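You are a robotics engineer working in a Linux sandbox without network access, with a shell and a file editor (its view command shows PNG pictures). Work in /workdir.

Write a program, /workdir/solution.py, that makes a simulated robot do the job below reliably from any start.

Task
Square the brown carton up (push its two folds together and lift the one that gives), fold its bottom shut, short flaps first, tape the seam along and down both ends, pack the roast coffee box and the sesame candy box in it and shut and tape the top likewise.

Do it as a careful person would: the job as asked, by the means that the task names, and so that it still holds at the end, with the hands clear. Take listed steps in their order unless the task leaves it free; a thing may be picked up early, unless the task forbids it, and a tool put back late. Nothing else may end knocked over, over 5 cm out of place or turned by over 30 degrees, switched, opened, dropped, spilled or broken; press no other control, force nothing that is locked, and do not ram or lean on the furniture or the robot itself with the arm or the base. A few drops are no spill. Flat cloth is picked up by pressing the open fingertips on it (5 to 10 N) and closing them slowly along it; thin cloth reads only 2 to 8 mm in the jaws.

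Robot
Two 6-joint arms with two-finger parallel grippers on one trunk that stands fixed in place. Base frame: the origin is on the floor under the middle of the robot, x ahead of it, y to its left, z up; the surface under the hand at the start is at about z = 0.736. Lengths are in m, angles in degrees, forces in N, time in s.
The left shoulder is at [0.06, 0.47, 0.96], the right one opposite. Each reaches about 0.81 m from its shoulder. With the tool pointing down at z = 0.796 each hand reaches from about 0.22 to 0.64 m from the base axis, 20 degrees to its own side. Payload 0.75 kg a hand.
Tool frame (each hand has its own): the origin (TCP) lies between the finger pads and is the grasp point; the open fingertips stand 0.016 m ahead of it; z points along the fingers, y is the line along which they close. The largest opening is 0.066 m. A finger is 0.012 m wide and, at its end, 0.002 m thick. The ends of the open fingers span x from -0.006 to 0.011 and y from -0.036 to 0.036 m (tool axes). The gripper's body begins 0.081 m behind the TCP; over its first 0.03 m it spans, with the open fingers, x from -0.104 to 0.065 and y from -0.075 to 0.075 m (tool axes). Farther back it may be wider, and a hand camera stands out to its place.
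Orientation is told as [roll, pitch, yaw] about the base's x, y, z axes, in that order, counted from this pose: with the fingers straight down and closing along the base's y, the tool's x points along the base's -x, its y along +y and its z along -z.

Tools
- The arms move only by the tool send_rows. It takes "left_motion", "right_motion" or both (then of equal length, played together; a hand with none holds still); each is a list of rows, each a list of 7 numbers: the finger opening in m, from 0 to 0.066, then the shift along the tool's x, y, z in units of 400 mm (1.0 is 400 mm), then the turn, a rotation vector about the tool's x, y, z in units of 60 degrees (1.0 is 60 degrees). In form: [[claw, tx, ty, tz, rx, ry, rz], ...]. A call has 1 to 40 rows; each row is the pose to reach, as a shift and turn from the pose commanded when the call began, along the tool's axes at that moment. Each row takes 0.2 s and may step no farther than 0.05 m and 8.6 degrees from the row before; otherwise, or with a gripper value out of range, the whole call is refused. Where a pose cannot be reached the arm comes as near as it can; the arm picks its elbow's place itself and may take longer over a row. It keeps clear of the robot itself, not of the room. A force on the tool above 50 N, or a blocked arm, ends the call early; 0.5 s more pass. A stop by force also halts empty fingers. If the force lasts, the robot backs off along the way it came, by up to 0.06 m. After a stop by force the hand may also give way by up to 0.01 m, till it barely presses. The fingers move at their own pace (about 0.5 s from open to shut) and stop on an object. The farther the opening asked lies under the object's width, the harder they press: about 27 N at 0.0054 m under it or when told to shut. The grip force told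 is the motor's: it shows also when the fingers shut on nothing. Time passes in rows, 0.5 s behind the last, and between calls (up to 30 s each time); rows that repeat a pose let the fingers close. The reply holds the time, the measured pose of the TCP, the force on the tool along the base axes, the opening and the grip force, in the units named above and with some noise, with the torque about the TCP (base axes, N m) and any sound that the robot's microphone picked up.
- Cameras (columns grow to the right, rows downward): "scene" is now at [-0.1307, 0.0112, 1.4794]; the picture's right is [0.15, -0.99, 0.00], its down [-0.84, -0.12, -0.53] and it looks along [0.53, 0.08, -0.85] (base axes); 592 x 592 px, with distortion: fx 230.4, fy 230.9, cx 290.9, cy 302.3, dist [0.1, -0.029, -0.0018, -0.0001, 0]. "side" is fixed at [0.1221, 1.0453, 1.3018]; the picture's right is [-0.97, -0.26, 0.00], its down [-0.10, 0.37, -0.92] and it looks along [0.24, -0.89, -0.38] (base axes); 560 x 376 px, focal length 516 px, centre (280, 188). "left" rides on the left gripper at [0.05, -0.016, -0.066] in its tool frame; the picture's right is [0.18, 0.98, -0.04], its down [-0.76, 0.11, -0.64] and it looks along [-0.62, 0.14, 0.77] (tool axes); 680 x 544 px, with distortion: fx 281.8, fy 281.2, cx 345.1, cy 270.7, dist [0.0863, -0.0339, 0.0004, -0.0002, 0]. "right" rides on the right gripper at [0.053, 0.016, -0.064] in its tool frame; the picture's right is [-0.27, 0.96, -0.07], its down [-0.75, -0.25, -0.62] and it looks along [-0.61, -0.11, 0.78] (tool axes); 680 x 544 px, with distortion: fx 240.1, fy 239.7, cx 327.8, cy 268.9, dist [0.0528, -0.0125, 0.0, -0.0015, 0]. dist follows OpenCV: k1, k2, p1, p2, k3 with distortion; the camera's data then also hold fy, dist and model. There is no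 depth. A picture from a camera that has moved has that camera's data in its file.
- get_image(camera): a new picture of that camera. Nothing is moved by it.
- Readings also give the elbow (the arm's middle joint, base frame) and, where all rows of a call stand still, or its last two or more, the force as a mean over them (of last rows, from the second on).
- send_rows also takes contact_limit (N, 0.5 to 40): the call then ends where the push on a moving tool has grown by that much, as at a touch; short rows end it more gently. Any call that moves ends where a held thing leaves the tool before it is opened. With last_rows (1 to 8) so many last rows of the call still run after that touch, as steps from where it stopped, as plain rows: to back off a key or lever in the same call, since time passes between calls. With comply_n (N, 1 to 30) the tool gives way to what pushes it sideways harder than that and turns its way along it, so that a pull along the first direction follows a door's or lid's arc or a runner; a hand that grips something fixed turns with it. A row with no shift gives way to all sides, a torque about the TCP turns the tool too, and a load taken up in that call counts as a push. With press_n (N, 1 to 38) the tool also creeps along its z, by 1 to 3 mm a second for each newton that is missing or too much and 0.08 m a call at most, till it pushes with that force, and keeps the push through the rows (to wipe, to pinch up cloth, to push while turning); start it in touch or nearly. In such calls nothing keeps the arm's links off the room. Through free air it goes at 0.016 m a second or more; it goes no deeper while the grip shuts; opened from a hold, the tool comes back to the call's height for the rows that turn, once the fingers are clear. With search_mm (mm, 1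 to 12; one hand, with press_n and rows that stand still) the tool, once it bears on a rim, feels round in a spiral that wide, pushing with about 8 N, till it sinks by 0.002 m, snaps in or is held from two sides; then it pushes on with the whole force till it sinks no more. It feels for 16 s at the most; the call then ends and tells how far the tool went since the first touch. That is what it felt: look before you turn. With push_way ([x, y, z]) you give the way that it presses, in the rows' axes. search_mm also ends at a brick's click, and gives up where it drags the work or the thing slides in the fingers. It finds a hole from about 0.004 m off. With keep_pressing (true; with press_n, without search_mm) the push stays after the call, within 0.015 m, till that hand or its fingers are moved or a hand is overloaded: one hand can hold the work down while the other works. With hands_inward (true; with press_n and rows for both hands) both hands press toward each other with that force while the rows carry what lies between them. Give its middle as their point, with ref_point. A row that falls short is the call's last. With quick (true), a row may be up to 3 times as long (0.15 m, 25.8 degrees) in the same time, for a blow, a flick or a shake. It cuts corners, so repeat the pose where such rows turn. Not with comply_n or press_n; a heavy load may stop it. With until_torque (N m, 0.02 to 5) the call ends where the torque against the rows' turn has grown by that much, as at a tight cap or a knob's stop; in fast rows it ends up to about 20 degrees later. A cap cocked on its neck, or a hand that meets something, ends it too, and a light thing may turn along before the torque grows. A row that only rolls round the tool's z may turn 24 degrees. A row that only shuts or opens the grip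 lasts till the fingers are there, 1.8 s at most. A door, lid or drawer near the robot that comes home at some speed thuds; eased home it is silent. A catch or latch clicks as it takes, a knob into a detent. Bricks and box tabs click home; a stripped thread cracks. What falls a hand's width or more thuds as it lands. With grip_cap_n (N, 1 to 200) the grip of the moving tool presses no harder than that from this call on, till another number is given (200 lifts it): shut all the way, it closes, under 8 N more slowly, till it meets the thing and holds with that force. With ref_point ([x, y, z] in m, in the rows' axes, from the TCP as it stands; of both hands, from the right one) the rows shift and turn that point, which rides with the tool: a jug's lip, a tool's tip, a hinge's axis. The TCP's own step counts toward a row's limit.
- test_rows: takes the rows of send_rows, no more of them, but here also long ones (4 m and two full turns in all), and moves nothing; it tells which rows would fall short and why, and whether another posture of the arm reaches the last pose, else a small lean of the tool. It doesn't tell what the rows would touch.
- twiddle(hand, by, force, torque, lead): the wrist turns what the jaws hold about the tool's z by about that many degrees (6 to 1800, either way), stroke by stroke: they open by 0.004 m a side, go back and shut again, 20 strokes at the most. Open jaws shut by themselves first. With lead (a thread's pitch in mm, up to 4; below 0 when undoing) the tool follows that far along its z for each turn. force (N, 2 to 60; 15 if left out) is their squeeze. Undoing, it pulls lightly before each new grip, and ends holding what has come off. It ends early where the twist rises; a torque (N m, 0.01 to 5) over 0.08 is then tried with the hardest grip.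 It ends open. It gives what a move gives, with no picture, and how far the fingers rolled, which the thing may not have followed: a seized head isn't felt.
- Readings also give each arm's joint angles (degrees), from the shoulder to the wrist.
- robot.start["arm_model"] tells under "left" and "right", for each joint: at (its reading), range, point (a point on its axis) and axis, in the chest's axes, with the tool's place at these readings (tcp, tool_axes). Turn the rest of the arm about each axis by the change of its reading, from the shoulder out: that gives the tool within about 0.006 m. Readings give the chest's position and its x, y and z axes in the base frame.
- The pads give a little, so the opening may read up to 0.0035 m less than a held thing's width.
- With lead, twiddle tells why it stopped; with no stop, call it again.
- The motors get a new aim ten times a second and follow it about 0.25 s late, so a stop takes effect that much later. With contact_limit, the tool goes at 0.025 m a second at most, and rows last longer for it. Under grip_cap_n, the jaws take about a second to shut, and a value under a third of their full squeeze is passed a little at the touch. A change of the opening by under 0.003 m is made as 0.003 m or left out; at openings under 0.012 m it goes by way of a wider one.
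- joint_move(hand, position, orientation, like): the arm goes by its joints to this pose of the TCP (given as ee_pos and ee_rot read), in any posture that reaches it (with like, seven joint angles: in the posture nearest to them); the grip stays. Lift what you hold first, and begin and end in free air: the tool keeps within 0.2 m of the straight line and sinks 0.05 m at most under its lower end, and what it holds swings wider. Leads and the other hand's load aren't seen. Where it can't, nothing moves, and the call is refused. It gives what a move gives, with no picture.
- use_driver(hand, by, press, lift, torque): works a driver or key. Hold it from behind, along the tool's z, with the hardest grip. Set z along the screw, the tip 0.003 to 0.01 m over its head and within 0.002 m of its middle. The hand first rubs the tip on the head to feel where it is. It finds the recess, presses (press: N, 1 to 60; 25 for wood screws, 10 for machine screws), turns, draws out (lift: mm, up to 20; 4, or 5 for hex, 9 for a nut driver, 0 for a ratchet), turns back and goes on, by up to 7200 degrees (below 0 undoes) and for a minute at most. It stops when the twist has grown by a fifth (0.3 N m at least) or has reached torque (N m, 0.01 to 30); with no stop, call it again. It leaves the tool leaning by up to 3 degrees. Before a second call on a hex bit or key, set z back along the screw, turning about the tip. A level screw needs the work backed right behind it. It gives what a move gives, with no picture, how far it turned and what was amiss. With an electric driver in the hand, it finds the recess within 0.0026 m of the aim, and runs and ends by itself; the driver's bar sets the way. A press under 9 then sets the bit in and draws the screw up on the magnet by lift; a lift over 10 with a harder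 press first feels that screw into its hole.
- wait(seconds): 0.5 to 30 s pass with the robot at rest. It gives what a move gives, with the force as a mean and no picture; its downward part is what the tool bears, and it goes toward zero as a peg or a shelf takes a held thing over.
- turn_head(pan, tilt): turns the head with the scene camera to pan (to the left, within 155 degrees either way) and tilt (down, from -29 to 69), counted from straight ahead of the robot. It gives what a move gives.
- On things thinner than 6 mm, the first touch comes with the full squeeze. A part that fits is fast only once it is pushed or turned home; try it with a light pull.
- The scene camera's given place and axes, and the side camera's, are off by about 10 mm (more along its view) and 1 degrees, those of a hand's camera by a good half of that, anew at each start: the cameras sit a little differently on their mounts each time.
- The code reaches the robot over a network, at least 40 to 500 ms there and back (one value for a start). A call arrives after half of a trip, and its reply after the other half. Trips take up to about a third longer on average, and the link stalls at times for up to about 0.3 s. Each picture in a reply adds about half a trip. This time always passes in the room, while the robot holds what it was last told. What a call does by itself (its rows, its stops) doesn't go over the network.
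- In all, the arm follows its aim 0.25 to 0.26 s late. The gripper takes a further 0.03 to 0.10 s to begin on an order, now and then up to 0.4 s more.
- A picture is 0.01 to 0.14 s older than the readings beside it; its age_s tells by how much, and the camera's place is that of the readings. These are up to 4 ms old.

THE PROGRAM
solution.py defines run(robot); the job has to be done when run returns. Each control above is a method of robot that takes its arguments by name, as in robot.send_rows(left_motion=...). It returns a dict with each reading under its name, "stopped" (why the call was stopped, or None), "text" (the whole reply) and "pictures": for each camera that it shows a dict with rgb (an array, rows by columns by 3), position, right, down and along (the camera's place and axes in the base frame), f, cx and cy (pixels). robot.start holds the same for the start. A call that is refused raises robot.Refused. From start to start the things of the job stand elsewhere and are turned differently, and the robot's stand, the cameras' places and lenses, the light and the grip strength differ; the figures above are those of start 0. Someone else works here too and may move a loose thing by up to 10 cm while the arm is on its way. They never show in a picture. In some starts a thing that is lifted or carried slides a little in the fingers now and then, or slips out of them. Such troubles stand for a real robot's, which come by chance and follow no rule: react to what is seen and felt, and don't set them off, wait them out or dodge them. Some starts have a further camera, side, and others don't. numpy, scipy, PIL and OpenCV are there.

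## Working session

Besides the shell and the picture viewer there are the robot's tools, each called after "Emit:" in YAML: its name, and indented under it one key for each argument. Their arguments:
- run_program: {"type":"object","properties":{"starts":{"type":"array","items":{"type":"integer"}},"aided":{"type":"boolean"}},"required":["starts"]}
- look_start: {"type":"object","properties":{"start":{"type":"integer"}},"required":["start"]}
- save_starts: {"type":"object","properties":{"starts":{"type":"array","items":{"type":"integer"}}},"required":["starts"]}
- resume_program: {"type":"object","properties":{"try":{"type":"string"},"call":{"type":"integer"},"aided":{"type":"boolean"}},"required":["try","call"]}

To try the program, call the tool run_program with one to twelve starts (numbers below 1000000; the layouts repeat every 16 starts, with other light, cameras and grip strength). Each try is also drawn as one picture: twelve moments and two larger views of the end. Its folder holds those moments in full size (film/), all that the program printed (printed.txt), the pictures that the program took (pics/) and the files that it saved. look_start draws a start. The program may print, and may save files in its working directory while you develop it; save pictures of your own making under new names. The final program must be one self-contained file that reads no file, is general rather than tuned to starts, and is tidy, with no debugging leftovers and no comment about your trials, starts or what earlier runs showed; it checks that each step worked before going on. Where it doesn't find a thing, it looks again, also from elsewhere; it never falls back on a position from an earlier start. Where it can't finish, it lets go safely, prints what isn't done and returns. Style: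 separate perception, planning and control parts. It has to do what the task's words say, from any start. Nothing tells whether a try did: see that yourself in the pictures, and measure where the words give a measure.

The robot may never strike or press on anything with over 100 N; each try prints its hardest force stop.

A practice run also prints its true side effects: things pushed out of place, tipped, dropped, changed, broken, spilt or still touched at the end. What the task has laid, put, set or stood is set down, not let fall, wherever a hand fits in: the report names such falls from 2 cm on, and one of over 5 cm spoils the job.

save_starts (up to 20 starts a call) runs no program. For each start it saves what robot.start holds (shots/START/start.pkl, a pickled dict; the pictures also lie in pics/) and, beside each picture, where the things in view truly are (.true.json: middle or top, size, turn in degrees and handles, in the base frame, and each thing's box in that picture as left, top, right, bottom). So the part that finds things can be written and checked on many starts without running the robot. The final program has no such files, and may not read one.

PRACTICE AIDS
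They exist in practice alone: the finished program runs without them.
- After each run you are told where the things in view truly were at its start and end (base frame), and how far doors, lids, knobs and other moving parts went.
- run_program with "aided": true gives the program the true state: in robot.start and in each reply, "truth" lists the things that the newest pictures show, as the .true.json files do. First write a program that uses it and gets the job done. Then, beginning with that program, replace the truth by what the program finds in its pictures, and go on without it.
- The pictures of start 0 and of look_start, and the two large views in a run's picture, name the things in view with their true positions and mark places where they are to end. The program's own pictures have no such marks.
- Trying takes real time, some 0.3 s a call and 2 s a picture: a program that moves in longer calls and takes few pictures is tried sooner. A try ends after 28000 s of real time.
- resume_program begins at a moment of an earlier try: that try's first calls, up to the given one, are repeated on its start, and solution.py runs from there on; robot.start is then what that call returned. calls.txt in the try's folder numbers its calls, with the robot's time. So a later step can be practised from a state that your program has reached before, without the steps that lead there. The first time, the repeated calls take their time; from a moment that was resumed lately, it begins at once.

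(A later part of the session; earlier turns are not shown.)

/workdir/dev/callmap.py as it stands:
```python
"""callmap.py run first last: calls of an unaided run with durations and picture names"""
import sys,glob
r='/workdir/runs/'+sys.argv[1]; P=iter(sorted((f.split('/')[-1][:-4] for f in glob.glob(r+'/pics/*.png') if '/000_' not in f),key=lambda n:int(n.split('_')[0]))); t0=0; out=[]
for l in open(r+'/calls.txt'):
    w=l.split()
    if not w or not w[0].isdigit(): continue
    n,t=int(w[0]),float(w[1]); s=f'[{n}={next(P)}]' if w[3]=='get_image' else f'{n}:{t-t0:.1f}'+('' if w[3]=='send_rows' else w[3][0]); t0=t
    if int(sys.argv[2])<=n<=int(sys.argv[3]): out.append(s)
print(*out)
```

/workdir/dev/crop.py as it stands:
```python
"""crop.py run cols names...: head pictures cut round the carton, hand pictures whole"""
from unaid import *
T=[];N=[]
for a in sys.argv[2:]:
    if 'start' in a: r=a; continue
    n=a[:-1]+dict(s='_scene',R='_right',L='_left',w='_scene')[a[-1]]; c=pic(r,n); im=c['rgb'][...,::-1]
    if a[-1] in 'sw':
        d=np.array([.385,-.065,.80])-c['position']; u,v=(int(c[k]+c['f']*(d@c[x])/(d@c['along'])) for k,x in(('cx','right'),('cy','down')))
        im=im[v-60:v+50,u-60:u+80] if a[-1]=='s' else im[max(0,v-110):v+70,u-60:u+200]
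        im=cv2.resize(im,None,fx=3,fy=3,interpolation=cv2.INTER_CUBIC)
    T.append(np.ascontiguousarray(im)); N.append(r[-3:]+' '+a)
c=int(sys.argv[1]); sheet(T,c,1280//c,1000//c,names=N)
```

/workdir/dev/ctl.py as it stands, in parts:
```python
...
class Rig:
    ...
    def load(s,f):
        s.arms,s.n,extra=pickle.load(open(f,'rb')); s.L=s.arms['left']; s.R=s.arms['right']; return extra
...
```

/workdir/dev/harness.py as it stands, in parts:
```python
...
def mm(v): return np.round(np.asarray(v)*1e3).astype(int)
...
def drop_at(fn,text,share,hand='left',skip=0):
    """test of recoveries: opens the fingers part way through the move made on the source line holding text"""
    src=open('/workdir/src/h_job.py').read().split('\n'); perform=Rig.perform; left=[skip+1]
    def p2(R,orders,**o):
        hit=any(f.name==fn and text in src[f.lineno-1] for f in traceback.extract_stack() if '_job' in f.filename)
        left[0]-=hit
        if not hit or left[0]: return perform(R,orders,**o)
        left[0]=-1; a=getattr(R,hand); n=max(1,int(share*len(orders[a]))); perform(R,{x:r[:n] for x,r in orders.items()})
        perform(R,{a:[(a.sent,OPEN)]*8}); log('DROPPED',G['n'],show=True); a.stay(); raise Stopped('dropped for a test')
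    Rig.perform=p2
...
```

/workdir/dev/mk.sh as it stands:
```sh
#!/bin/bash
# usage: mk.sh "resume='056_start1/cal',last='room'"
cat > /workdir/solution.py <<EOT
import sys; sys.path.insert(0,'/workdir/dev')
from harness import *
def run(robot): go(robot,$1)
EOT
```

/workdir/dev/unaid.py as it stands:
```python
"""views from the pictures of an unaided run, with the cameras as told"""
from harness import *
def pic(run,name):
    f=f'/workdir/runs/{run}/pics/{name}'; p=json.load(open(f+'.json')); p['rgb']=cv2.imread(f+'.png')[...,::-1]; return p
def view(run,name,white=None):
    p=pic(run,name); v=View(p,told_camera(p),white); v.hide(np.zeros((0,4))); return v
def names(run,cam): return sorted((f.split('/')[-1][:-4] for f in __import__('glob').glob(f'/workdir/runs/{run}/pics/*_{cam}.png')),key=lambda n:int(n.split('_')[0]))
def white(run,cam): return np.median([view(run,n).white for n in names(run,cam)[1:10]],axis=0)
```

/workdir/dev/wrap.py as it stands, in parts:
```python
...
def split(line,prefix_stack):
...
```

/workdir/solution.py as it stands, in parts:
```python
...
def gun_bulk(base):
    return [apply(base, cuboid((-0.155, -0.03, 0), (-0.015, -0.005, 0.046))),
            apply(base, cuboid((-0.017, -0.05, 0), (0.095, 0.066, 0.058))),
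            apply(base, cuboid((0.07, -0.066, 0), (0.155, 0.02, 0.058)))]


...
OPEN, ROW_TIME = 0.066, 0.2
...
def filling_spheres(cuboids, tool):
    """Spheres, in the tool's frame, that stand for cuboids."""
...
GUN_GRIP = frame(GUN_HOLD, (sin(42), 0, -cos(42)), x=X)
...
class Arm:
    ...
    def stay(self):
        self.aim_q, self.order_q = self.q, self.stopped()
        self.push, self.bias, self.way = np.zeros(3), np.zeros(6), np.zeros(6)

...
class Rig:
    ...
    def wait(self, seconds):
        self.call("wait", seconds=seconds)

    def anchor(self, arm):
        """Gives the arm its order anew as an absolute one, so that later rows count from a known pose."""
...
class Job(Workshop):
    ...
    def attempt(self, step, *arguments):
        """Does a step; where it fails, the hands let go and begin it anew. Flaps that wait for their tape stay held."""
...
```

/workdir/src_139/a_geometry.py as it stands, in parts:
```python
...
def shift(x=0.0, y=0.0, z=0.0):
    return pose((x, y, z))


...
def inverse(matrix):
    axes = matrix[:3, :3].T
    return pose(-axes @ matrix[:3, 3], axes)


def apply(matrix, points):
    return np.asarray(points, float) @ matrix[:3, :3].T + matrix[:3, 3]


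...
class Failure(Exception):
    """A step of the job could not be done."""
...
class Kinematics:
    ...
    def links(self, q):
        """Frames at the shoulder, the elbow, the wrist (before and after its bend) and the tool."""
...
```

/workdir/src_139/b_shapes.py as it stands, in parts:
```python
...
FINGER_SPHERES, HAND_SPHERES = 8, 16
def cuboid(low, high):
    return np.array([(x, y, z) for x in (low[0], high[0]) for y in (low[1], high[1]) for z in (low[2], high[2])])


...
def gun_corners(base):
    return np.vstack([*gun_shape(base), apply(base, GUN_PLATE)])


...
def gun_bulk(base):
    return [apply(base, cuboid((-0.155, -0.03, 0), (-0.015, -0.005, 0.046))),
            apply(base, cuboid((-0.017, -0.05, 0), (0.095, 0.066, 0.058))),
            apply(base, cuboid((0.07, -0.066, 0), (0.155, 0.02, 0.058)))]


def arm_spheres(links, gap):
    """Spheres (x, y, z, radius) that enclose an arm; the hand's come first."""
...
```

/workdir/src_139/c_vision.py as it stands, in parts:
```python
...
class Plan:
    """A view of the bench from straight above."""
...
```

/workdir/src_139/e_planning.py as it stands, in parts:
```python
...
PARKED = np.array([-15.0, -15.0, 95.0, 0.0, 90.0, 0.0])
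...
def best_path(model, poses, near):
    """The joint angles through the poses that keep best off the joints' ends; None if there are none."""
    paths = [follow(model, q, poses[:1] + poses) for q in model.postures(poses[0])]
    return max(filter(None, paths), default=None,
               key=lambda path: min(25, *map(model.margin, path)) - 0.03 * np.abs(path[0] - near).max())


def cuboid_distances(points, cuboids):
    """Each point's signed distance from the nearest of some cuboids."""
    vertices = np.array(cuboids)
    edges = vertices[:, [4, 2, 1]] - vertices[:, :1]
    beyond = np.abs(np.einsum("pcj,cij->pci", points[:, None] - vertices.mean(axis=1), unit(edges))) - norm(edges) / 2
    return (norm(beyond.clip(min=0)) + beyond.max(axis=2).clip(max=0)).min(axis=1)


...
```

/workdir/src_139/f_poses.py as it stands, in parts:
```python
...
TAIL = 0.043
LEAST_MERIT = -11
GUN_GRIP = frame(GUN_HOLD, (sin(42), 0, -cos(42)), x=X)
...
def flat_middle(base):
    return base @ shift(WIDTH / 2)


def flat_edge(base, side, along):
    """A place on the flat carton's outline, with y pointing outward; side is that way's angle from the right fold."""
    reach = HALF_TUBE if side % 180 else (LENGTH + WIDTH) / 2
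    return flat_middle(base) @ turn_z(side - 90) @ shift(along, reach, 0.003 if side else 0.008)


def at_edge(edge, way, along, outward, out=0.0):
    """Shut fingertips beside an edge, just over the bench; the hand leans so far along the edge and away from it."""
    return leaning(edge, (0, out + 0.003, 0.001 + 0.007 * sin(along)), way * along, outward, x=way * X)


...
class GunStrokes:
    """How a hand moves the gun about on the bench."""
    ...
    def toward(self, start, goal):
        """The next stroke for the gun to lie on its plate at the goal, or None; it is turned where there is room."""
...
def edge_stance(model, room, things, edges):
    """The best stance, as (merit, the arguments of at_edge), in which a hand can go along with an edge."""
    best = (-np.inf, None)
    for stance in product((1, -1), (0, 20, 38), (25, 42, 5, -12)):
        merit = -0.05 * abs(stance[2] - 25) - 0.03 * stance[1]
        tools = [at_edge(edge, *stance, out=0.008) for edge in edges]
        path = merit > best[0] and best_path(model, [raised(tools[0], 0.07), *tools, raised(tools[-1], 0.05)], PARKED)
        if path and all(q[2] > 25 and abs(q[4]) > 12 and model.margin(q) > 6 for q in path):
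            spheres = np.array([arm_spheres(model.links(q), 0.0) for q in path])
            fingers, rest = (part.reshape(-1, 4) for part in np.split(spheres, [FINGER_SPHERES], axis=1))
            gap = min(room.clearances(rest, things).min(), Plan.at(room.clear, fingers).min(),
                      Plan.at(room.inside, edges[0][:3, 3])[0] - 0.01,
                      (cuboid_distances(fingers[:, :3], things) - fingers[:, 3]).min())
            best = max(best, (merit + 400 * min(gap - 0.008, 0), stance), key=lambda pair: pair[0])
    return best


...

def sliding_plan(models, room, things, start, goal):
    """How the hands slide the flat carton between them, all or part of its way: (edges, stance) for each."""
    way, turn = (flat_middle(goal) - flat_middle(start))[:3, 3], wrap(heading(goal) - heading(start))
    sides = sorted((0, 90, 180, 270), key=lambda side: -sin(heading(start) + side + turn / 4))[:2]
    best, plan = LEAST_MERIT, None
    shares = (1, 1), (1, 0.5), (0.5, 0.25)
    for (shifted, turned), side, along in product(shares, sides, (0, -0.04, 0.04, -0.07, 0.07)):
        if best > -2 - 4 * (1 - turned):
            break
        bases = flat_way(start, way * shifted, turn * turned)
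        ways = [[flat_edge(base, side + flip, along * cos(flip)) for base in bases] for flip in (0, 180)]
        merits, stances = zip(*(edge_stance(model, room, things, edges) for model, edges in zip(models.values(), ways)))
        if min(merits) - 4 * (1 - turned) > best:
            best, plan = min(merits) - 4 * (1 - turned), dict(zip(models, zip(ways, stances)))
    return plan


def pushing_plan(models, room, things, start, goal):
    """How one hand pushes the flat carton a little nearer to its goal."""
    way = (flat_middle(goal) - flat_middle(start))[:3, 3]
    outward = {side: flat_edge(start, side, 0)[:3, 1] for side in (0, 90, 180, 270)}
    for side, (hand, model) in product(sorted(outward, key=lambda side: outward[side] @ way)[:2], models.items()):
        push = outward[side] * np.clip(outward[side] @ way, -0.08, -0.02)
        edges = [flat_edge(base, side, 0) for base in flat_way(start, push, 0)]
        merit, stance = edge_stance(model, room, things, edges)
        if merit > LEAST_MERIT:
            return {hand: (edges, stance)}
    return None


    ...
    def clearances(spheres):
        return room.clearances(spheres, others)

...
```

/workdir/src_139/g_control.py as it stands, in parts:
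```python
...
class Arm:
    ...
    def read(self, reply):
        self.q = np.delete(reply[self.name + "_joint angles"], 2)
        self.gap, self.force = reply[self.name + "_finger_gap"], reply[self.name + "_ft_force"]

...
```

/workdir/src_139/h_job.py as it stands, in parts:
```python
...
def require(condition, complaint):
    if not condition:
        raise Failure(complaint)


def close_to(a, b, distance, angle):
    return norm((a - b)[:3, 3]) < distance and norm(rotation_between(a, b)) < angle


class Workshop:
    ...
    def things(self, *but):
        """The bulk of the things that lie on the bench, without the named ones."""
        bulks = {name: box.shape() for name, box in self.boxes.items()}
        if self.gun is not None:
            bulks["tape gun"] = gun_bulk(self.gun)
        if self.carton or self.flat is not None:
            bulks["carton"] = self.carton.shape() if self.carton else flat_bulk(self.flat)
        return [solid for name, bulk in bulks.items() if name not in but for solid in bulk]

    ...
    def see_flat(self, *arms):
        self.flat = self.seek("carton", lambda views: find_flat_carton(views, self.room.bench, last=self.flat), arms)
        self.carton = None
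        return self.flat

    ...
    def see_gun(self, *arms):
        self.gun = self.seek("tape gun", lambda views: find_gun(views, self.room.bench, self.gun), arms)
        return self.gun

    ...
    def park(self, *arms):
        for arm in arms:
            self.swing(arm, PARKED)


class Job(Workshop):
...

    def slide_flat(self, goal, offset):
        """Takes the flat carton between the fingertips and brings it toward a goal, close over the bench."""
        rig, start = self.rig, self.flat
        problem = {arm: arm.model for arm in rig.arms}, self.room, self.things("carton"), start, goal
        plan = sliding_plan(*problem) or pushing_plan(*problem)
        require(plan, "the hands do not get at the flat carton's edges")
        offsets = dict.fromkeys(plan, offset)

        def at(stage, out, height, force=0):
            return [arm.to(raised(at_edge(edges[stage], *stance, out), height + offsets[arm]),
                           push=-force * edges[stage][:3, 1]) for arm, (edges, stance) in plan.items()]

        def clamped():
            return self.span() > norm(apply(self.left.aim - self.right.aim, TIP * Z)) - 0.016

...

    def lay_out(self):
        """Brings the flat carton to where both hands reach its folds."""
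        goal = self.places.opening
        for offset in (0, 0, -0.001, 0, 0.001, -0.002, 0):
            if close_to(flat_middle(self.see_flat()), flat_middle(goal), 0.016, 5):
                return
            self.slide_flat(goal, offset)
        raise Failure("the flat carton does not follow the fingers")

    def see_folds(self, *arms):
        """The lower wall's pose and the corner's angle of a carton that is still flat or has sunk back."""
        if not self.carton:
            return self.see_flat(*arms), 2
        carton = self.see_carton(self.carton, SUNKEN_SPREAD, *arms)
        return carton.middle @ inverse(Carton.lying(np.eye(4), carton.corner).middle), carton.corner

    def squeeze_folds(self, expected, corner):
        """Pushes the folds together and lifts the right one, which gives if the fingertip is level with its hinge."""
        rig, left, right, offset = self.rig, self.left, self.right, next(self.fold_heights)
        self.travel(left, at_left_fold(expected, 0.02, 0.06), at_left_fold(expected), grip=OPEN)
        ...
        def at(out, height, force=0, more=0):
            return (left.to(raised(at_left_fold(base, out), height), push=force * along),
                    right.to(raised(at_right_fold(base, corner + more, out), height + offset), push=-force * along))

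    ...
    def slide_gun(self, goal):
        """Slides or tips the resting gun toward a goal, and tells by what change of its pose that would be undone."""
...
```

```bash
cd /workdir/dev; grep -n "GUN_PLATE =" -A3 ../src/b_shapes.py; cat > slidegap.py <<'EOF'
"""room between the fingertips and the gun in the sliding plan of each saved 'room' state"""
from harness import *
import glob
seen={}
for f in sorted(glob.glob('/workdir/runs/*/room.pkl'))[::-1]:
    r=f.split('/')[-2]; k=int(r.split('start')[1])%16
    if seen.get(k,0)>=2 or int(r[:3])<82: continue
    try: J,g,_=pickle.load(open(f,'rb'))
    except Exception as e: continue
    seen[k]=seen.get(k,0)+1
    pr={a:a.model for a in J.rig.arms},J.room,J.things('carton'),J.flat,J.places.opening
    plan=sliding_plan(*pr) or pushing_plan(*pr); s=f'{k:2d} {r}'
    for a,(edges,st) in (plan or {}).items():
        G_=[]
        for out in(0,.008,.015):
            q=best_path(a.model,[at_edge(edges[0],*st,out)],PARKED)[0]; sp=arm_spheres(a.model.links(q),0)[:FINGER_SPHERES]
            d=cuboid_distances(sp[:,:3],pr[2])-sp[:,3]; G_.append(int(d.min()*1e3))
        s+=f' | {a.name[0]} {mm(apply(inverse(flat_middle(J.flat)),edges[0][:3,3]))[:2]} {st} m{edge_stance(a.model,J.room,pr[2],edges)[0]:.1f} gaps{G_}'
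    print(s,flush=True)
EOF
python3 slidegap.py | sort -n
```

```text
21:GUN_PLATE = [(-0.039, -0.033, 0), (-0.039, 0.023, 0), (0.066, 0.023, 0), (0.15, -0.045, 0), (0.145, -0.059, 0)]
22-GUN_RESTS = {side: shift(z=height) @ turn_y(-rise) @ turn_x(roll) @ shift(z=-0.029) for side, height, rise, roll in (
23-    ("plate", 0.029, 0, 0), ("belly", 0.046, 7.1, 90), ("hub", 0.028, 2, 180), ("back", 0.049, 20.5, 270),
24-    ("nose", 0.087, -49, 270))}
 0 122_start80 | l [-185    0] (-1, 20, 25) m-0.6 gaps[317, 309, 302] | r [185   0] (1, 0, 5) m-1.0 gaps[60, 52, 46]
 0 123_start80 | l [-185    0] (-1, 20, 25) m-0.6 gaps[317, 309, 302] | r [185   0] (1, 0, 5) m-1.0 gaps[60, 52, 46]
 1 092_start49 | l [-185    0] (1, 0, 25) m0.0 gaps[161, 154, 147] | r [185   0] (-1, 20, 25) m-0.6 gaps[127, 121, 116]
 1 102_start81 | l [-185    0] (1, 0, 25) m0.0 gaps[178, 170, 163] | r [185   0] (-1, 20, 25) m-0.6 gaps[127, 122, 117]
 2 092_start50 | l [-185    0] (1, 0, 25) m0.0 gaps[249, 241, 234] | r [185   0] (1, 0, 5) m-1.0 gaps[49, 44, 37]
 2 110_start82 | l [-185    0] (1, 0, 25) m0.0 gaps[307, 299, 292] | r [185   0] (1, 0, 5) m-1.0 gaps[48, 44, 38]
 3 122_start83 | l [-185    0] (1, 0, 25) m0.0 gaps[183, 175, 168] | r [185   0] (1, 0, 5) m-1.0 gaps[60, 53, 47]
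 3 125_start259 | l [-185    0] (1, 0, 25) m0.0 gaps[197, 189, 182] | r [185   0] (1, 0, 5) m-1.0 gaps[60, 53, 46]
 4 102_start84 | l [-185  -40] (-1, 20, 25) m-0.6 gaps[314, 306, 299] | r [185 -40] (1, 20, -12) m-5.2 gaps[9, 4, -1]
 4 140_start292 | l [-185  -40] (-1, 20, 25) m-0.6 gaps[329, 321, 314] | r [185 -40] (1, 20, -12) m-5.2 gaps[9, 4, -1]
 5 092_start53 | l [-185    0] (-1, 20, 25) m-0.6 gaps[318, 313, 309] | r [185   0] (1, 0, 5) m-1.0 gaps[79, 73, 67]
 5 102_start85 | l [-185    0] (-1, 20, 25) m-0.6 gaps[301, 294, 287] | r [185   0] (1, 0, 5) m-1.0 gaps[79, 72, 66]
 6 122_start86 | l [-185  -40] (-1, 20, 42) m-1.5 gaps[289, 282, 276] | r [185 -40] (1, 0, 25) m0.0 gaps[61, 53, 46]
 6 123_start86 | l [-185  -40] (-1, 20, 42) m-1.5 gaps[288, 281, 276] | r [185 -40] (1, 0, 25) m0.0 gaps[61, 53, 46]
 7 115_start231 | l [-185    0] (1, 0, 25) m0.0 gaps[328, 321, 314] | r [185   0] (1, 0, 5) m-1.0 gaps[60, 53, 47]
 7 130_start263 | l [-185   70] (-1, 0, 25) m0.0 gaps[314, 306, 299] | r [185  70] (-1, 20, 25) m-0.6 gaps[53, 47, 42]
 8 123_start88 | l [-185    0] (1, 0, 25) m0.0 gaps[353, 345, 339] | r [185   0] (1, 0, 25) m0.0 gaps[38, 38, 38]
 8 130_start264 | l [-185    0] (1, 0, 25) m0.0 gaps[353, 346, 339] | r [185   0] (1, 0, 25) m0.0 gaps[38, 38, 38]
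 9 110_start89 | l [-185  -40] (1, 38, 5) m-2.1 gaps[358, 364, 363] | r [185 -40] (1, 20, 5) m-1.6 gaps[70, 70, 70]
 9 115_start233 | l [-185  -40] (1, 38, 5) m-2.1 gaps[357, 363, 362] | r [185 -40] (1, 20, 5) m-1.6 gaps[70, 70, 70]
10 122_start90 | l [-185    0] (1, 0, 25) m0.0 gaps[161, 153, 146] | r [185   0] (1, 0, 25) m0.0 gaps[74, 68, 63]
10 125_start250 | l [-185    0] (1, 0, 25) m0.0 gaps[148, 140, 134] | r [185   0] (1, 0, 25) m0.0 gaps[73, 67, 62]
11 102_start75 | l [-185  -70] (1, 0, 25) m0.0 gaps[358, 350, 343] | r [185 -70] (1, 0, -12) m-1.9 gaps[23, 16, 11]
11 110_start91 | l [-185  -70] (1, 0, 25) m0.0 gaps[339, 331, 324] | r [185 -70] (1, 0, -12) m-1.9 gaps[22, 17, 11]
12 125_start252 | l [   0 -128] (-1, 38, 25) m-1.1 gaps[304, 297, 290] | r [  0 128] (1, 0, 25) m0.0 gaps[144, 136, 129]
12 130_start268 | l [   0 -128] (-1, 38, 25) m-1.1 gaps[305, 297, 291] | r [  0 128] (1, 0, 25) m0.0 gaps[145, 137, 130]
13 102_start77 | l [-185    0] (1, 0, 25) m0.0 gaps[140, 132, 125] | r [185   0] (1, 0, 5) m-1.0 gaps[15, 8, 2]
13 110_start93 | l [-185    0] (1, 0, 25) m0.0 gaps[143, 135, 128] | r [185   0] (1, 0, 5) m-1.0 gaps[17, 9, 3]
14 122_start94 | l [-185    0] (1, 0, 25) m0.0 gaps[251, 243, 236] | r [185   0] (1, 0, 25) m0.0 gaps[115, 111, 107]
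14 123_start94 | l [-185    0] (1, 0, 25) m0.0 gaps[251, 243, 236] | r [185   0] (1, 0, 25) m0.0 gaps[115, 111, 107]
15 102_start79 | l [-185    0] (1, 0, 25) m0.0 gaps[197, 189, 183] | r [185   0] (1, 0, 5) m-1.0 gaps[46, 41, 37]
15 130_start271 | l [-185    0] (1, 0, 25) m0.0 gaps[241, 234, 227] | r [185   0] (1, 0, 5) m-1.0 gaps[48, 43, 39]
```

```bash
cd /workdir; python3 - <<'EOF'
p='src/f_poses.py'; s=open(p).read()
old='''            gap = min(room.clearances(rest, things).min(), Plan.at(room.clear, fingers).min(),
                      Plan.at(room.inside, edges[0][:3, 3])[0] - 0.01,
                      (cuboid_distances(fingers[:, :3], things) - fingers[:, 3]).min())
            best = max(best, (merit + 400 * min(gap - 0.008, 0), stance), key=lambda pair: pair[0])
'''
new='''            finger_gaps = (cuboid_distances(fingers[:, :3], things) - fingers[:, 3]).reshape(len(path), -1)
            gap = min(room.clearances(rest, things).min(), Plan.at(room.clear, fingers).min(),
                      Plan.at(room.inside, edges[0][:3, 3])[0] - 0.01, finger_gaps.min())
            room_to_come_down = finger_gaps[1].min() > 0.013
            if room_to_come_down:
                best = max(best, (merit + 400 * min(gap - 0.008, 0), stance), key=lambda pair: pair[0])
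'''
assert old in s; s=s.replace(old,new)
s=s.replace('''def pushing_plan(''','''def gun_aside(flat, gun):
    """A pose of the gun that leaves more room for the fingers beside the flat carton; None if there is enough."""
    def gap(edge):
        return apply(inverse(edge), gun_corners(gun))[:, 1].min()

    edge = max((flat_edge(flat, side, 0) for side in (0, 90, 180, 270)), key=gap)
    return shift(*0.04 * edge[:3, 1]) @ gun if gap(edge) < 0.035 else None


def pushing_plan(''')
open(p,'w').write(s)
p='src/h_job.py'; s=open(p).read()
old=s[s.index('    def slide_flat(self, goal, offset):'):s.index('        offsets = dict.fromkeys(plan, offset)')]
s=s.replace(old,'''    def slide_flat(self, plan, offset):
        """Takes the flat carton between the fingertips and brings it along as planned, close over the bench."""
        rig, start = self.rig, self.flat
''')
old=s[s.index('    def lay_out(self):'):s.index('    def see_folds(')]
s=s.replace(old,'''    def lay_out(self):
        """Brings the flat carton to where both hands reach its folds; a gun that is in their way is slid aside."""
        goal, models = self.places.opening, {arm: arm.model for arm in self.rig.arms}
        for offset in (0, 0, 0, -0.001, 0, 0.001, -0.002, 0):
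            if close_to(flat_middle(self.see_flat()), flat_middle(goal), 0.016, 5):
                return
            aside = gun_aside(self.flat, self.see_gun())
            problem = models, self.room, self.things("carton"), self.flat, goal
            plan = sliding_plan(*problem)
            if plan or aside is None:
                plan = plan or pushing_plan(*problem)
                require(plan, "the hands do not get at the flat carton's edges")
                self.slide_flat(plan, offset)
            else:
                self.gun_way_back = self.slide_gun(aside) @ self.gun_way_back
                self.park(self.right)
        raise Failure("the flat carton does not follow the fingers")

''')
open(p,'w').write(s)
EOF
grep -n "slide_flat\|lay_out" src/*.py dev/lib.py; sed -n '/def grip_gun/,/def drag_gun/p' src/h_job.py; grep -n "GUN_SLIDING_GRIPS =" -A2 src/*.py; sed -n '/^def handle_grip/,/^def on_roll/p' src/f_poses.py
cd dev; cat > slidegap.py <<'EOF'
"""the lay-out plan of each saved 'room' state"""
from harness import *
import glob
seen={}
for f in sorted(glob.glob('/workdir/runs/*/room.pkl'))[::-1]:
    r=f.split('/')[-2]; k=int(r.split('start')[1])%16
    if seen.get(k,0)>=1+(k in(4,11,13)) or int(r[:3])<82: continue
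    try: J,g,_=pickle.load(open(f,'rb'))
    except Exception as e: continue
    seen[k]=seen.get(k,0)+1; s=f'{k:2d} {r}'
    for i in range(3):
        pr={a:a.model for a in J.rig.arms},J.room,J.things('carton'),J.flat,J.places.opening
        t=time.process_time(); plan=sliding_plan(*pr); aside=gun_aside(J.flat,J.gun); s+=f' near={aside is not None} {time.process_time()-t:.0f}s'
        if plan or aside is None: break
        st=GunStrokes(J.right.model,J.room,J.things('tape gun')).toward(J.gun,aside)
        s+=' STROKE '+(str(mm((st.end-J.gun)[:3,3]))+' tips'+str(mm(apply(inverse(flat_middle(J.flat))@J.gun@st.grip,[(0,.034,.016),(0,-.034,.016)])).tolist()) if st else 'None'); J.gun=aside
    for a,(edges,st) in (plan or {}).items():
        s+=f' | {a.name[0]} {mm(apply(inverse(flat_middle(J.flat)),edges[0][:3,3]))[:2]} {st} m{edge_stance(a.model,J.room,pr[2],edges)[0]:.1f}'
    print(s,flush=True)
EOF
python3 slidegap.py | sort -n
```

```text
src/h_job.py:310:    def slide_flat(self, plan, offset):
src/h_job.py:344:    def lay_out(self):
src/h_job.py:356:                self.slide_flat(plan, offset)
src/h_job.py:421:                self.lay_out()
src/h_job.py:987:                "lay the carton out": [self.lay_out],
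    def grip_gun(self, grip, *onward):
        """Shuts the right hand on the handle of the resting gun, unless that turns out to have been moved."""
        rig, right, expected = self.rig, self.right, self.gun
        self.travel(right, raised(expected @ grip, 0.1), expected @ grip, *onward, grip=OPEN)
        if not close_to(self.see_gun(right), expected, 0.015, 8):
            return False
        tool, width = self.gun @ grip, np.ptp(gun_shape(inverse(grip))[0][:, 1])
        rig.steer(right.to(raised(tool, 0.055), grip=width + 0.028), most=2, speed=0.08)
        rig.reach_down(right, tool)
        rig.move(right.to(grip=0), hold=4)
        require(abs(right.gap - width) < 0.006, "the fingers missed the tape gun")
        return True

    def release_gun(self, base, opening, *exits):
        rig, right = self.rig, self.right
        self.gun, self.gun_grip, right.cargo = base, None, right.NOTHING
        right.ease()
        rig.move(right.to(), hold=1)
        rig.move(right.to(grip=opening), hold=2)
        rig.move(right.to(*exits))

    def drag_gun(self, tools, end):
src/f_poses.py:12:GUN_SLIDING_GRIPS = [(-0.056, 0), (-0.056, 25), (-0.114, 0), (-0.134, -20), (-0.114, 40), (-0.134, -40), (-0.134, 55)]
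src/f_poses.py-13-GUN_TIPPINGS = {"hub": ("back", -3, 270, -0.025, -0.085), "nose": ("back", 0, 270, -0.02, 0),
src/f_poses.py-14-                "back": ("plate", 8, 324, 0, 0), "belly": ("plate", 3, 36, 0, 0)}
def handle_grip(base, along, lean, sense):
    """The tool's pose on the handle of the resting gun, from above."""
    roll = atan2(base[2, 1], base[2, 2])
    handle = shift(along if gun_side(base) == "plate" else min(along, -0.066), GUN_HOLD[1], 0.028) @ turn_x(-roll)
    return handle @ frame(0.009 * abs(sin(roll)) * Z, (sin(lean), 0, -cos(lean)), x=sense * X)


def on_roll(model, base, aside):
 0 123_start80 near=False 0s | l [-185    0] (-1, 20, 25) m-0.6 | r [185   0] (1, 0, 5) m-1.0
 1 102_start81 near=True 0s | l [-185    0] (1, 0, 25) m0.0 | r [185   0] (-1, 20, 25) m-0.6
 2 110_start82 near=True 0s | l [-185    0] (1, 0, 25) m0.0 | r [185   0] (1, 0, 5) m-1.0
 3 125_start259 near=False 0s | l [-185    0] (1, 0, 25) m0.0 | r [185   0] (1, 0, 5) m-1.0
 4 102_start84 near=True 3s | l [-185  -40] (-1, 20, 25) m-0.6 | r [185 -40] (1, 20, -12) m-5.2
 4 140_start292 near=True 3s | l [-185  -70] (-1, 20, 25) m-0.6 | r [185 -70] (1, 0, -12) m-6.1
 5 102_start85 near=True 0s | l [-185    0] (-1, 20, 25) m-0.6 | r [185   0] (1, 0, 5) m-1.0
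 6 123_start86 near=True 0s | l [-185  -40] (-1, 20, 42) m-1.5 | r [185 -40] (1, 0, 25) m0.0
 7 130_start263 near=False 1s | l [-185   70] (-1, 0, 25) m0.0 | r [185  70] (-1, 20, 25) m-0.6
 8 130_start264 near=True 0s | l [-185    0] (1, 0, 25) m0.0 | r [185   0] (1, 0, 25) m0.0
 9 115_start233 near=False 1s | l [-185  -40] (1, 38, 5) m-2.1 | r [185 -40] (1, 20, 5) m-1.6
10 125_start250 near=False 0s | l [-185    0] (1, 0, 25) m0.0 | r [185   0] (1, 0, 25) m0.0
11 102_start75 near=True 0s | l [-185  -70] (1, 0, 25) m0.0 | r [185 -70] (1, 0, -12) m-1.9
11 110_start91 near=True 0s | l [-185  -70] (1, 0, 25) m0.0 | r [185 -70] (1, 0, -12) m-1.9
12 130_start268 near=False 2s | l [   0 -128] (-1, 38, 25) m-1.1 | r [  0 128] (1, 0, 25) m0.0
13 102_start77 near=False 0s | l [-185    0] (1, 0, 25) m0.0 | r [185   0] (1, 0, 5) m-1.0
13 110_start93 near=False 0s | l [-185    0] (1, 0, 25) m0.0 | r [185   0] (1, 0, 5) m-1.0
14 123_start94 near=False 0s | l [-185    0] (1, 0, 25) m0.0 | r [185   0] (1, 0, 25) m0.0
15 130_start271 near=False 0s | l [-185    0] (1, 0, 25) m0.0 | r [185   0] (1, 0, 5) m-1.0
```

```bash
cd /workdir; python3 - <<'EOF'
p='src/f_poses.py'; s=open(p).read()
old='''            gap = min(room.clearances(rest, things).min(), Plan.at(room.clear, fingers).min(),
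                      Plan.at(room.inside, edges[0][:3, 3])[0] - 0.01,
                      (cuboid_distances(fingers[:, :3], things) - fingers[:, 3]).min())
            best = max(best, (merit + 400 * min(gap - 0.008, 0), stance), key=lambda pair: pair[0])
'''
a=s.index('            finger_gaps = '); b=s.index('    return best\n',a)
s=s[:a]+old+s[b:]
s=s.replace('def sliding_plan(models, room, things, start, goal):','def sliding_plan(models, room, things, start, goal, least_merit):').replace('    best, plan = LEAST_MERIT, None\n    shares','    best, plan = least_merit, None\n    shares')
s=s.replace('LEAST_MERIT = -11','FAIR_MERIT, LEAST_MERIT = -3.5, -11')
open(p,'w').write(s)
p='src/h_job.py'; s=open(p).read()
s=s.replace("plan = sliding_plan(*problem)\n","plan = sliding_plan(*problem, LEAST_MERIT if aside is None else FAIR_MERIT)\n")
open(p,'w').write(s)
p='src/b_shapes.py'; s=open(p).read()
s=s.replace('''(-0.015, -0.005, 0.046))),
''','''(-0.015, -0.005, 0.046))),
            apply(base, cuboid((-0.039, -0.033, 0), (-0.015, 0.023, 0.012))),
''')
open(p,'w').write(s)
EOF
grep -n "gun_bulk" src/*.py | cut -c1-170; sed -n '/^def filling_spheres/,/^def /p' src/b_shapes.py; sed -n 412,430p src/h_job.py
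cd dev; sed -i 's/plan=sliding_plan(\*pr); aside=gun_aside(J.flat,J.gun)/aside=gun_aside(J.flat,J.gun); plan=sliding_plan(*pr,LEAST_MERIT if aside is None else FAIR_MERIT)/' slidegap.py; python3 slidegap.py | sort -n
```

```text
src/b_shapes.py:164:def gun_bulk(base):
src/f_poses.py:168:            return max(0, (spheres[:, 3] + 0.015 - cuboid_distances(spheres[:, :3], gun_bulk(gun))).max())
src/f_poses.py:263:                if (cuboid_distances(hand[:, :3], gun_bulk(way[0])) - hand[:, 3]).min() > -0.005:
src/h_job.py:43:            bulks["tape gun"] = gun_bulk(self.gun)
src/h_job.py:704:        self.right.cargo = Cargo(filling_spheres(gun_bulk(np.eye(4)), grip), grip[2, :3], GUN_WEIGHT,
        rig.move(right.to(push=-10 * Z - 2 * along))
        rig.move(left.to(at_left_fold(base, 0.04, 0.006), at_left_fold(base, 0.08, 0.1, 55), push=0))
        carton = self.see_carton(Carton.lying(base, 93), LYING_SPREAD, or_else=[Carton.lying(base @ shift(-0.1), 45)])
        require(carton.corner > 75, "the carton sank back")

    def open_up(self):
        """Opens the carton until it lies square on a long wall."""
        for _ in range(3):
            if not self.carton:
                self.lay_out()
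            base, corner = self.see_folds()
            if corner > 22:
                return self.open_again(base, corner)
            if self.squeeze_folds(base, corner):
                return
        raise Failure("the carton did not give")

    def open_again(self, base, corner):
        """Takes up the folds of a carton that was open and has sunk back half way."""
 0 123_start80 near=False 0s | l [-185    0] (-1, 20, 25) m-0.6 | r [185   0] (1, 0, 5) m-1.0
 1 102_start81 near=True 0s | l [-185    0] (1, 0, 25) m0.0 | r [185   0] (-1, 20, 25) m-0.6
 2 110_start82 near=True 0s | l [-185    0] (1, 0, 25) m0.0 | r [185   0] (1, 0, 5) m-1.0
 3 125_start259 near=False 0s | l [-185    0] (1, 0, 25) m0.0 | r [185   0] (1, 0, 5) m-1.0
 4 102_start84 near=True 1s STROKE [ -7 -39   0] tips[[198, -64, 12], [257, -98, 12]] near=True 0s | l [-185  -40] (-1, 20, 25) m-0.6 | r [185 -40] (1, 0, -12) m-1.9
 4 140_start292 near=True 1s STROKE [ -7 -39   0] tips[[198, -65, 12], [257, -98, 12]] near=True 0s | l [-185  -40] (-1, 20, 25) m-0.6 | r [185 -40] (1, 0, -12) m-1.9
 5 102_start85 near=True 0s | l [-185    0] (-1, 20, 25) m-0.6 | r [185   0] (1, 0, 5) m-1.0
 6 123_start86 near=True 0s | l [-185  -40] (-1, 20, 42) m-1.5 | r [185 -40] (1, 0, 25) m0.0
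 7 130_start263 near=False 1s | l [-185   70] (-1, 0, 25) m0.0 | r [185  70] (-1, 20, 25) m-0.6
 8 130_start264 near=True 0s | l [-185    0] (1, 0, 25) m0.0 | r [185   0] (1, 0, 25) m0.0
 9 115_start233 near=False 1s | l [-185  -40] (1, 38, 5) m-2.1 | r [185 -40] (1, 20, 5) m-1.6
10 125_start250 near=False 0s | l [-185    0] (1, 0, 25) m0.0 | r [185   0] (1, 0, 25) m0.0
11 102_start75 near=True 0s | l [-185  -70] (1, 0, 25) m0.0 | r [185 -70] (1, 0, -12) m-1.9
11 110_start91 near=True 0s | l [-185  -70] (1, 0, 25) m0.0 | r [185 -70] (1, 0, -12) m-1.9
12 130_start268 near=False 2s | l [   0 -128] (-1, 38, 25) m-1.1 | r [  0 128] (1, 0, 25) m0.0
13 102_start77 near=False 0s | l [-185    0] (1, 0, 25) m0.0 | r [185   0] (1, 0, 5) m-1.0
13 110_start93 near=False 0s | l [-185    0] (1, 0, 25) m0.0 | r [185   0] (1, 0, 5) m-1.0
14 123_start94 near=False 0s | l [-185    0] (1, 0, 25) m0.0 | r [185   0] (1, 0, 25) m0.0
15 130_start271 near=False 0s | l [-185    0] (1, 0, 25) m0.0 | r [185   0] (1, 0, 5) m-1.0
```

```bash
cd /workdir; grep -n "def filling_spheres" -A12 src/*.py | cut -d- -f3-; cd dev; python3 - <<'EOF'
from harness import *
B=gun_bulk(np.eye(4))
print([len(filling_spheres([b],GUN_GRIP)) for b in B])
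EOF
cd ..; cat >> dev/harness.py <<'EOF'
def adopt_flat(J):
    """takes over an unaided run before the carton is laid out"""
    J.rig.wait(.5)
    for a in J.rig.arms: a.grip=0 if a.gap<.002 else min(OPEN,a.gap); a.stay(); J.rig.anchor(a)
    J.attempt(J.lay_out); print('laid',mm(J.gun_way_back[:3,3])); J.attempt(J.tidy_up); print('tidy')
EOF
dev/mk.sh "resume='140_start292/room',last='room',extra=adopt_flat"
```

```text
src/e_planning.py:68:def filling_spheres(cuboids, tool):
    """Spheres, in the tool's frame, that stand for cuboids."""
    spheres = []
    for vertices in cuboids:
        edges = vertices[[4, 2, 1]] - vertices[0]
        counts = np.ceil(norm(edges) / 0.05).astype(int)
        shares = (np.array(list(np.ndindex(*counts))) + 0.5) / counts
        spheres += [np.r_[point, norm(norm(edges) / counts) / 2.4]
                    for point in apply(inverse(tool), vertices[0] + shares @ edges)]
    return np.array(spheres)


class Room:
[3, 2, 18, 8]
```

Emit:
resume_program:
  try: "139_start292"
  call: 150
  aided: true

```text
start 292: the program ran to its end; ended at 383 s after 66 calls; force stops 0; side effects: none; picture: runs/143_start292/film.png
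truly, at the start (base frame, m): brown carton middle [0.535, -0.14, 0.744], turned -99.0 degrees; roast coffee box middle [0.572, 0.075, 0.771], turned 53.0 degrees; brown carton inside top [0.491, -0.133, 0.821], turned -99.0 degrees; sesame candy box middle [0.411, 0.188, 0.761], turned -169.0 degrees; brown carton back bottom flap middle [0.424, -0.274, 0.754], turned to 0.0 degrees (shut 90.0, open 0.0); brown carton back wall middle [0.512, -0.288, 0.754], turned to 178.0 degrees (shut 90.0, open 0.0); red tape gun middle [0.46, -0.447, 0.772], turned -39.0 degrees; brown carton back top flap middle [0.599, -0.302, 0.754], turned to 0.0 degrees (shut 90.0, open 0.0); brown carton left bottom flap middle [0.457, -0.092, 0.751], turned to 0.0 degrees (shut 90.0, open 0.0); brown carton front bottom flap middle [0.447, -0.126, 0.744], turned to 0.0 degrees (shut 90.0, open 0.0); brown carton left wall middle [0.541, -0.105, 0.751], turned to 2.0 degrees (shut 90.0, open 0.0); brown carton front top flap middle [0.623, -0.154, 0.744], turned to 0.0 degrees (shut 90.0, open 0.0); brown carton left top flap middle [0.625, -0.119, 0.751], turned to 0.0 degrees (shut 90.0, open 0.0); carton leaflet middle [0.778, -0.331, 0.875], turned -100.0 degrees
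truly, at the end (base frame, m): brown carton middle [0.406, 0.075, 0.744], turned -100.0 degrees; roast coffee box middle [0.583, 0.385, 0.771], turned 171.0 degrees; brown carton inside top [0.362, 0.083, 0.821], turned -100.0 degrees; sesame candy box middle [0.4, 0.428, 0.761], turned 173.0 degrees; red tape gun middle [0.464, -0.48, 0.772], turned -40.0 degrees
truly, parts that move: brown carton back bottom flap turns from 90 (shut) to 0 (open) degrees: 0 at the start, 0 to 0.5 on the way, 0.5 at the end; brown carton back wall turns from 90 (shut) to 0 (open) degrees: 178 at the start, 178 to 178 on the way, 178 at the end; brown carton back top flap turns from 90 (shut) to 0 (open) degrees: 0 at the start, 0 to 0 on the way, 0 at the end; brown carton left bottom flap turns from 90 (shut) to 0 (open) degrees: 0 at the start, -0.2 to 0.4 on the way, -0.1 at the end; brown carton front bottom flap turns from 90 (shut) to 0 (open) degrees: 0 at the start, -0.1 to 0 on the way, -0 at the end; brown carton left wall turns from 90 (shut) to 0 (open) degrees: 2 at the start, 2 to 2 on the way, 2 at the end; brown carton front top flap turns from 90 (shut) to 0 (open) degrees: 0 at the start, 0 to 0.4 on the way, 0.4 at the end; brown carton left top flap turns from 90 (shut) to 0 (open) degrees: 0 at the start, 0 to 0 on the way, 0 at the end
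resumed dq [np.float64(42.1), np.float64(58.60000000000001)]
reached  154 290.5
laid [-23  33   0]
tidy
```

```bash
cd /workdir; dev/build.sh; sed -n '/def tape_seam/,/def push_over_to_left/p' src/h_job.py | head -90; python3 dev/callmap.py 139_start293 300 760 | fold -w 4000
```

```text
  2889  15974 138772 /workdir/solution.py
    def tape_seam(self):
        """Rolls along the seam; once the tape holds the flaps, the left hand makes way and presses beside it."""
        rig, left, rim = self.rig, self.left, self.carton.rim
        rig.listen()
        self.roll(0.06, ROLLER_RADIUS, 5, -2, 8, across=-0.003)
        self.roll(0.02, ROLLER_RADIUS, 5, -2, 12, across=-0.002)
        require("rip" in rig.listen(), "the tape does not unwind")
        rig.move(left.to(push=0))
        rig.move(left.to(raised(left.aim, 0.03)))
        rig.move(left.to(shift(*0.07 * rim[:3, 1]) @ left.aim, beside_seam(rim, 0.025), grip=0))
        rig.move(left.to(beside_seam(rim, 0.005)), speed=0.06)
        rig.move(left.to(push=-25 * Z))
        self.roll(-0.03, ROLLER_RADIUS, 25, down=6)
        self.roll(-0.08, ROLLER_RADIUS, 45, down=6)

    def tape_near_end(self):
        """Rolls over the edge and down the wall, and tips the gun until its blade has cut the tape."""
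        rig, wall = self.rig, -END - ROLLER_RADIUS
        on_top = self.roll(-0.105, ROLLER_RADIUS, 58, down=6)[2]
        for along in np.arange(-0.111, -0.14, -0.003):
            if self.roll(along, 0, 58, down=6)[2] < on_top - 0.015:
                break
        wall = np.clip(self.roll(wall, -0.02, 58, 4.5)[0], wall, wall + 0.008)
        self.roll(wall, -0.035, 58, 6)
        rig.listen()
        for tilt in (45, 40, 35, 30):
            self.roll(wall, -0.039, tilt, 4)
            if "snap" in rig.listen():
                break
        else:
            raise Failure("the tape was not cut")
        away = self.gun_tool(-0.15, 0.01 - TAIL, tilt), self.gun_tool(-0.16, 0.04, tilt, -0.04)
        rig.move(self.right.to(*away, push=0), speed=0.05)
        rig.move(self.left.to(push=0))
        rig.move(self.left.to(backed(self.left.aim, 0.1)))

    def hold_seam(self):
        """Sets the left hand astride the seam again."""
        self.let_go(self.left)
        rim = self.see_carton(self.carton, SHUT_SPREAD).rim
        self.travel(self.left, astride_seam(rim, 0.07), astride_seam(rim, 0), grip=OPEN)
        self.rig.steer(self.left.to(astride_seam(rim, 0), push=-8 * Z), most=3)
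        self.rig.move(self.left.to(push=-28 * Z))

    def tape(self):
        if not self.seam_is_held():
            self.hold_seam()
        if self.gun_grip is None:
            self.restore_gun()
            self.lift_gun()
        self.bring_gun()
        self.tape_far_end()
        self.tape_seam()
        self.tape_near_end()
        try:
            self.attempt(self.restore_gun)
        except Failure:
            self.let_go(self.right)
        self.check_seal()

    def check_seal(self):
        """Looks at the seam and the near end from the head, and at the far end from the right hand."""
        right, rim = self.right, self.see_carton(self.carton, SHUT_SPREAD).rim
        seam = [(along, 0, CARD / 2) for along in np.linspace(-0.103, 0.103, 31)]
        near, far = ([(along, 0, -depth) for depth in np.linspace(0.005, 0.03, 8)] for along in (-END, END))
        view = self.views_of("carton")[0]
        require(taped_share(view, rim, seam) > 0.98, "the seam is not taped all along")
        require(taped_share(view, rim, near) > 0.9, "the near end is not taped")
        eyes = apply(rim, [(0.23, -0.13, 0.1), (0.21, -0.15, 0.09), (0.19, -0.17, 0.06)])
        require(any(taped_share(view, self.see_carton(self.carton, SHUT_SPREAD, right).rim, far) > 0.9
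                    for view in self.peer(right, eyes, apply(rim, far[-1]), -Z)), "the far end is not taped")
        self.park(right)

    # Packing

    def push_over_to_left(self):
300:3.8 301:2.5 302:1.2 303:2.0 304:1.4 305:1.0 306:1.1 307:2.0 308:1.8 309:6.0 310:1.2w [311=341_scene] [312=342_right] 313:3.7 314:2.6 315:1.4 316:2.0 317:2.4 318:1.3w [319=349_scene] 320:6.0 321:1.3w [322=352_scene] [323=353_right] 324:2.1 325:2.0 326:1.2 327:1.2 328:2.0 329:1.1 330:1.0 331:1.0 332:1.0 333:1.1 334:1.2 335:1.8 336:2.0 337:2.5 338:1.3 339:3.1 340:1.2 341:2.4 342:4.2 343:4.2 344:2.8 345:1.1 346:1.0 347:1.0 348:1.0 349:0.9 350:1.0 351:1.0 352:1.4 353:1.4 354:2.0 355:3.2 356:2.3 357:2.0 358:7.1 359:1.8 360:1.1 361:1.2 362:1.6 363:1.8 364:1.3w [365=397_scene] 366:3.1w [367=399_scene] 368:1.5w [369=401_scene] 370:7.2 371:1.2w [372=404_right] 373:1.5w [374=406_scene] [375=407_right] 376:4.6 377:1.3w [378=410_scene] 379:5.0 380:3.6 381:1.0 382:1.3w [383=415_scene] 384:4.3 385:1.2 386:1.3w [387=419_scene] 388:1.8 389:1.2 390:1.4 391:8.4 392:3.6 393:1.5 394:2.4 395:1.3w [396=428_scene] 397:9.0 398:5.6 399:1.3w [400=432_scene] [401=433_left] [402=434_right] 403:1.8 404:1.4 405:1.4 406:5.2 407:10.7w 408:1.6 409:2.0 410:1.6 411:1.6 412:1.3w [413=445_scene] 414:1.6w [415=447_scene] 416:2.7 417:1.2w [418=450_scene] [419=451_left] 420:2.8 421:1.9 422:1.2 423:4.0 424:1.7 425:1.8 426:1.8 427:1.4 428:1.2 429:5.0 430:1.3w [431=463_scene] 432:1.5 433:1.6 434:1.6 435:1.6 436:1.3 437:1.2 438:1.0 439:0.9 440:1.6 441:1.0 442:3.6 443:1.2w [444=476_scene] 445:5.8 446:1.3w [447=479_left] 448:1.4w [449=481_scene] 450:3.8 451:1.2w [452=484_scene] [453=485_left] 454:2.8 455:1.9 456:1.2 457:4.0 458:1.8 459:1.8 460:1.8 461:1.4 462:1.1 463:4.8 464:1.2w [465=497_scene] 466:1.5 467:1.6 468:1.6 469:1.1 470:1.4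 471:1.2 472:1.0 473:0.9 474:2.1 475:1.0 476:3.6 477:1.2w [478=510_scene] 479:5.9 480:1.3w [481=513_left] 482:4.6 483:1.2 484:1.3w [485=517_scene] [486=518_left] [487=519_right] 488:1.8 489:1.3 490:1.4 491:2.4 492:2.4 493:1.7 494:1.3w [495=527_scene] 496:4.5 497:1.2w [498=530_scene] [499=531_right] 500:1.8 501:1.4 502:1.4 503:1.4 504:4.9 505:1.4 506:1.4 507:1.3 508:1.2 509:1.2 510:1.2 511:1.1 512:1.0 513:1.0 514:1.4 515:1.3 516:1.4 517:1.4 518:1.4 519:1.2 520:1.2 521:1.1 522:1.1 523:1.5 524:1.9 525:1.0 526:1.0 527:3.0 528:1.0 529:1.0 530:0.9 531:3.4 532:1.3w [533=566_scene] [534=567_left] 535:1.7 536:1.4 537:1.4 538:3.9 539:1.2 540:1.6 541:1.6 542:2.0 543:1.4 544:1.2 545:2.8 546:1.1 547:1.5 548:1.6 549:1.7 550:2.0 551:1.2w [552=585_scene] 553:5.3 554:1.8 555:1.6 556:1.4 557:1.4 558:2.1 559:1.2 560:1.2 561:1.2 562:1.8 563:2.4 564:1.3 565:1.2 566:1.2 567:1.2 568:1.1 569:1.2 570:2.0 571:2.0 572:3.4 573:1.3w [574=607_scene] 575:1.5w [576=609_scene] 577:8.9 578:1.2w [579=612_scene] [580=613_right] 581:3.7 582:2.7 583:1.4 584:2.1 585:2.4 586:1.3w [587=620_scene] 588:5.9 589:1.3w [590=623_scene] [591=624_right] 592:2.1 593:2.0 594:1.2 595:1.1 596:2.0 597:1.1 598:1.0 599:1.2 600:1.0 601:1.1 602:1.1 603:1.0 604:1.8 605:2.0 606:2.6 607:1.4 608:5.5 609:1.8 610:1.2 611:1.2 612:1.9 613:1.6 614:7.0 615:1.3w [616=649_scene] 617:3.2w [618=651_scene] 619:8.6 620:1.3w [621=654_scene] [622=655_right] 623:3.8 624:2.7 625:1.4 626:2.0 627:2.3 628:1.3w [629=662_scene] 630:5.8 631:1.3w [632=665_scene] [633=666_right] 634:2.2 635:2.0 636:1.2 637:1.0 638:2.0 639:1.1 640:1.0 641:1.0 642:1.0 643:0.9 644:1.0 645:1.2 646:1.0 647:1.8 648:1.9 649:2.6 650:1.4 651:6.0 652:1.8 653:1.2 654:1.2 655:2.0 656:1.6 657:7.0 658:1.3w [659=692_scene] 660:3.3w [661=694_scene] 662:8.9 663:1.2w [664=697_scene] [665=698_right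] 666:3.9 667:2.7 668:1.4 669:2.1 670:2.4 671:1.3w [672=705_scene] 673:5.9 674:1.2w [675=708_scene] [676=709_right] 677:2.2 678:2.0 679:1.1 680:1.2 681:2.1 682:1.2 683:0.9 684:1.1 685:1.0 686:1.0 687:1.2 688:1.0 689:1.7 690:2.0 691:2.6 692:1.4 693:3.2 694:1.1 695:2.4 696:4.2 697:4.2 698:2.8 699:1.2 700:1.0 701:0.9 702:1.0 703:1.0 704:1.0 705:1.0 706:1.3 707:1.4 708:2.0 709:3.2 710:2.4 711:1.8 712:4.8 713:1.8 714:1.2 715:1.2 716:2.4 717:1.6 718:1.3w [719=753_scene] 720:3.1w [721=755_scene] 722:1.5w [723=757_scene] 724:5.6 725:1.2w [726=760_right] 727:1.5w [728=762_sce
ne] [729=763_right] 730:8.2 731:3.8 732:1.2 733:1.4w [734=768_scene] 735:4.4 736:1.2w [737=771_scene] [738=772_right] 739:3.7 740:2.5 741:1.3 742:2.0 743:1.6 744:0.9 745:1.2 746:2.6 747:1.8 748:2.4 749:1.2w [750=784_scene]
```

```bash
cd /workdir/dev; python3 crop.py 3 139_start293 623s 651s 694s 624R 666R 709R 757s 760R 401s
```

```text
(no output)
```

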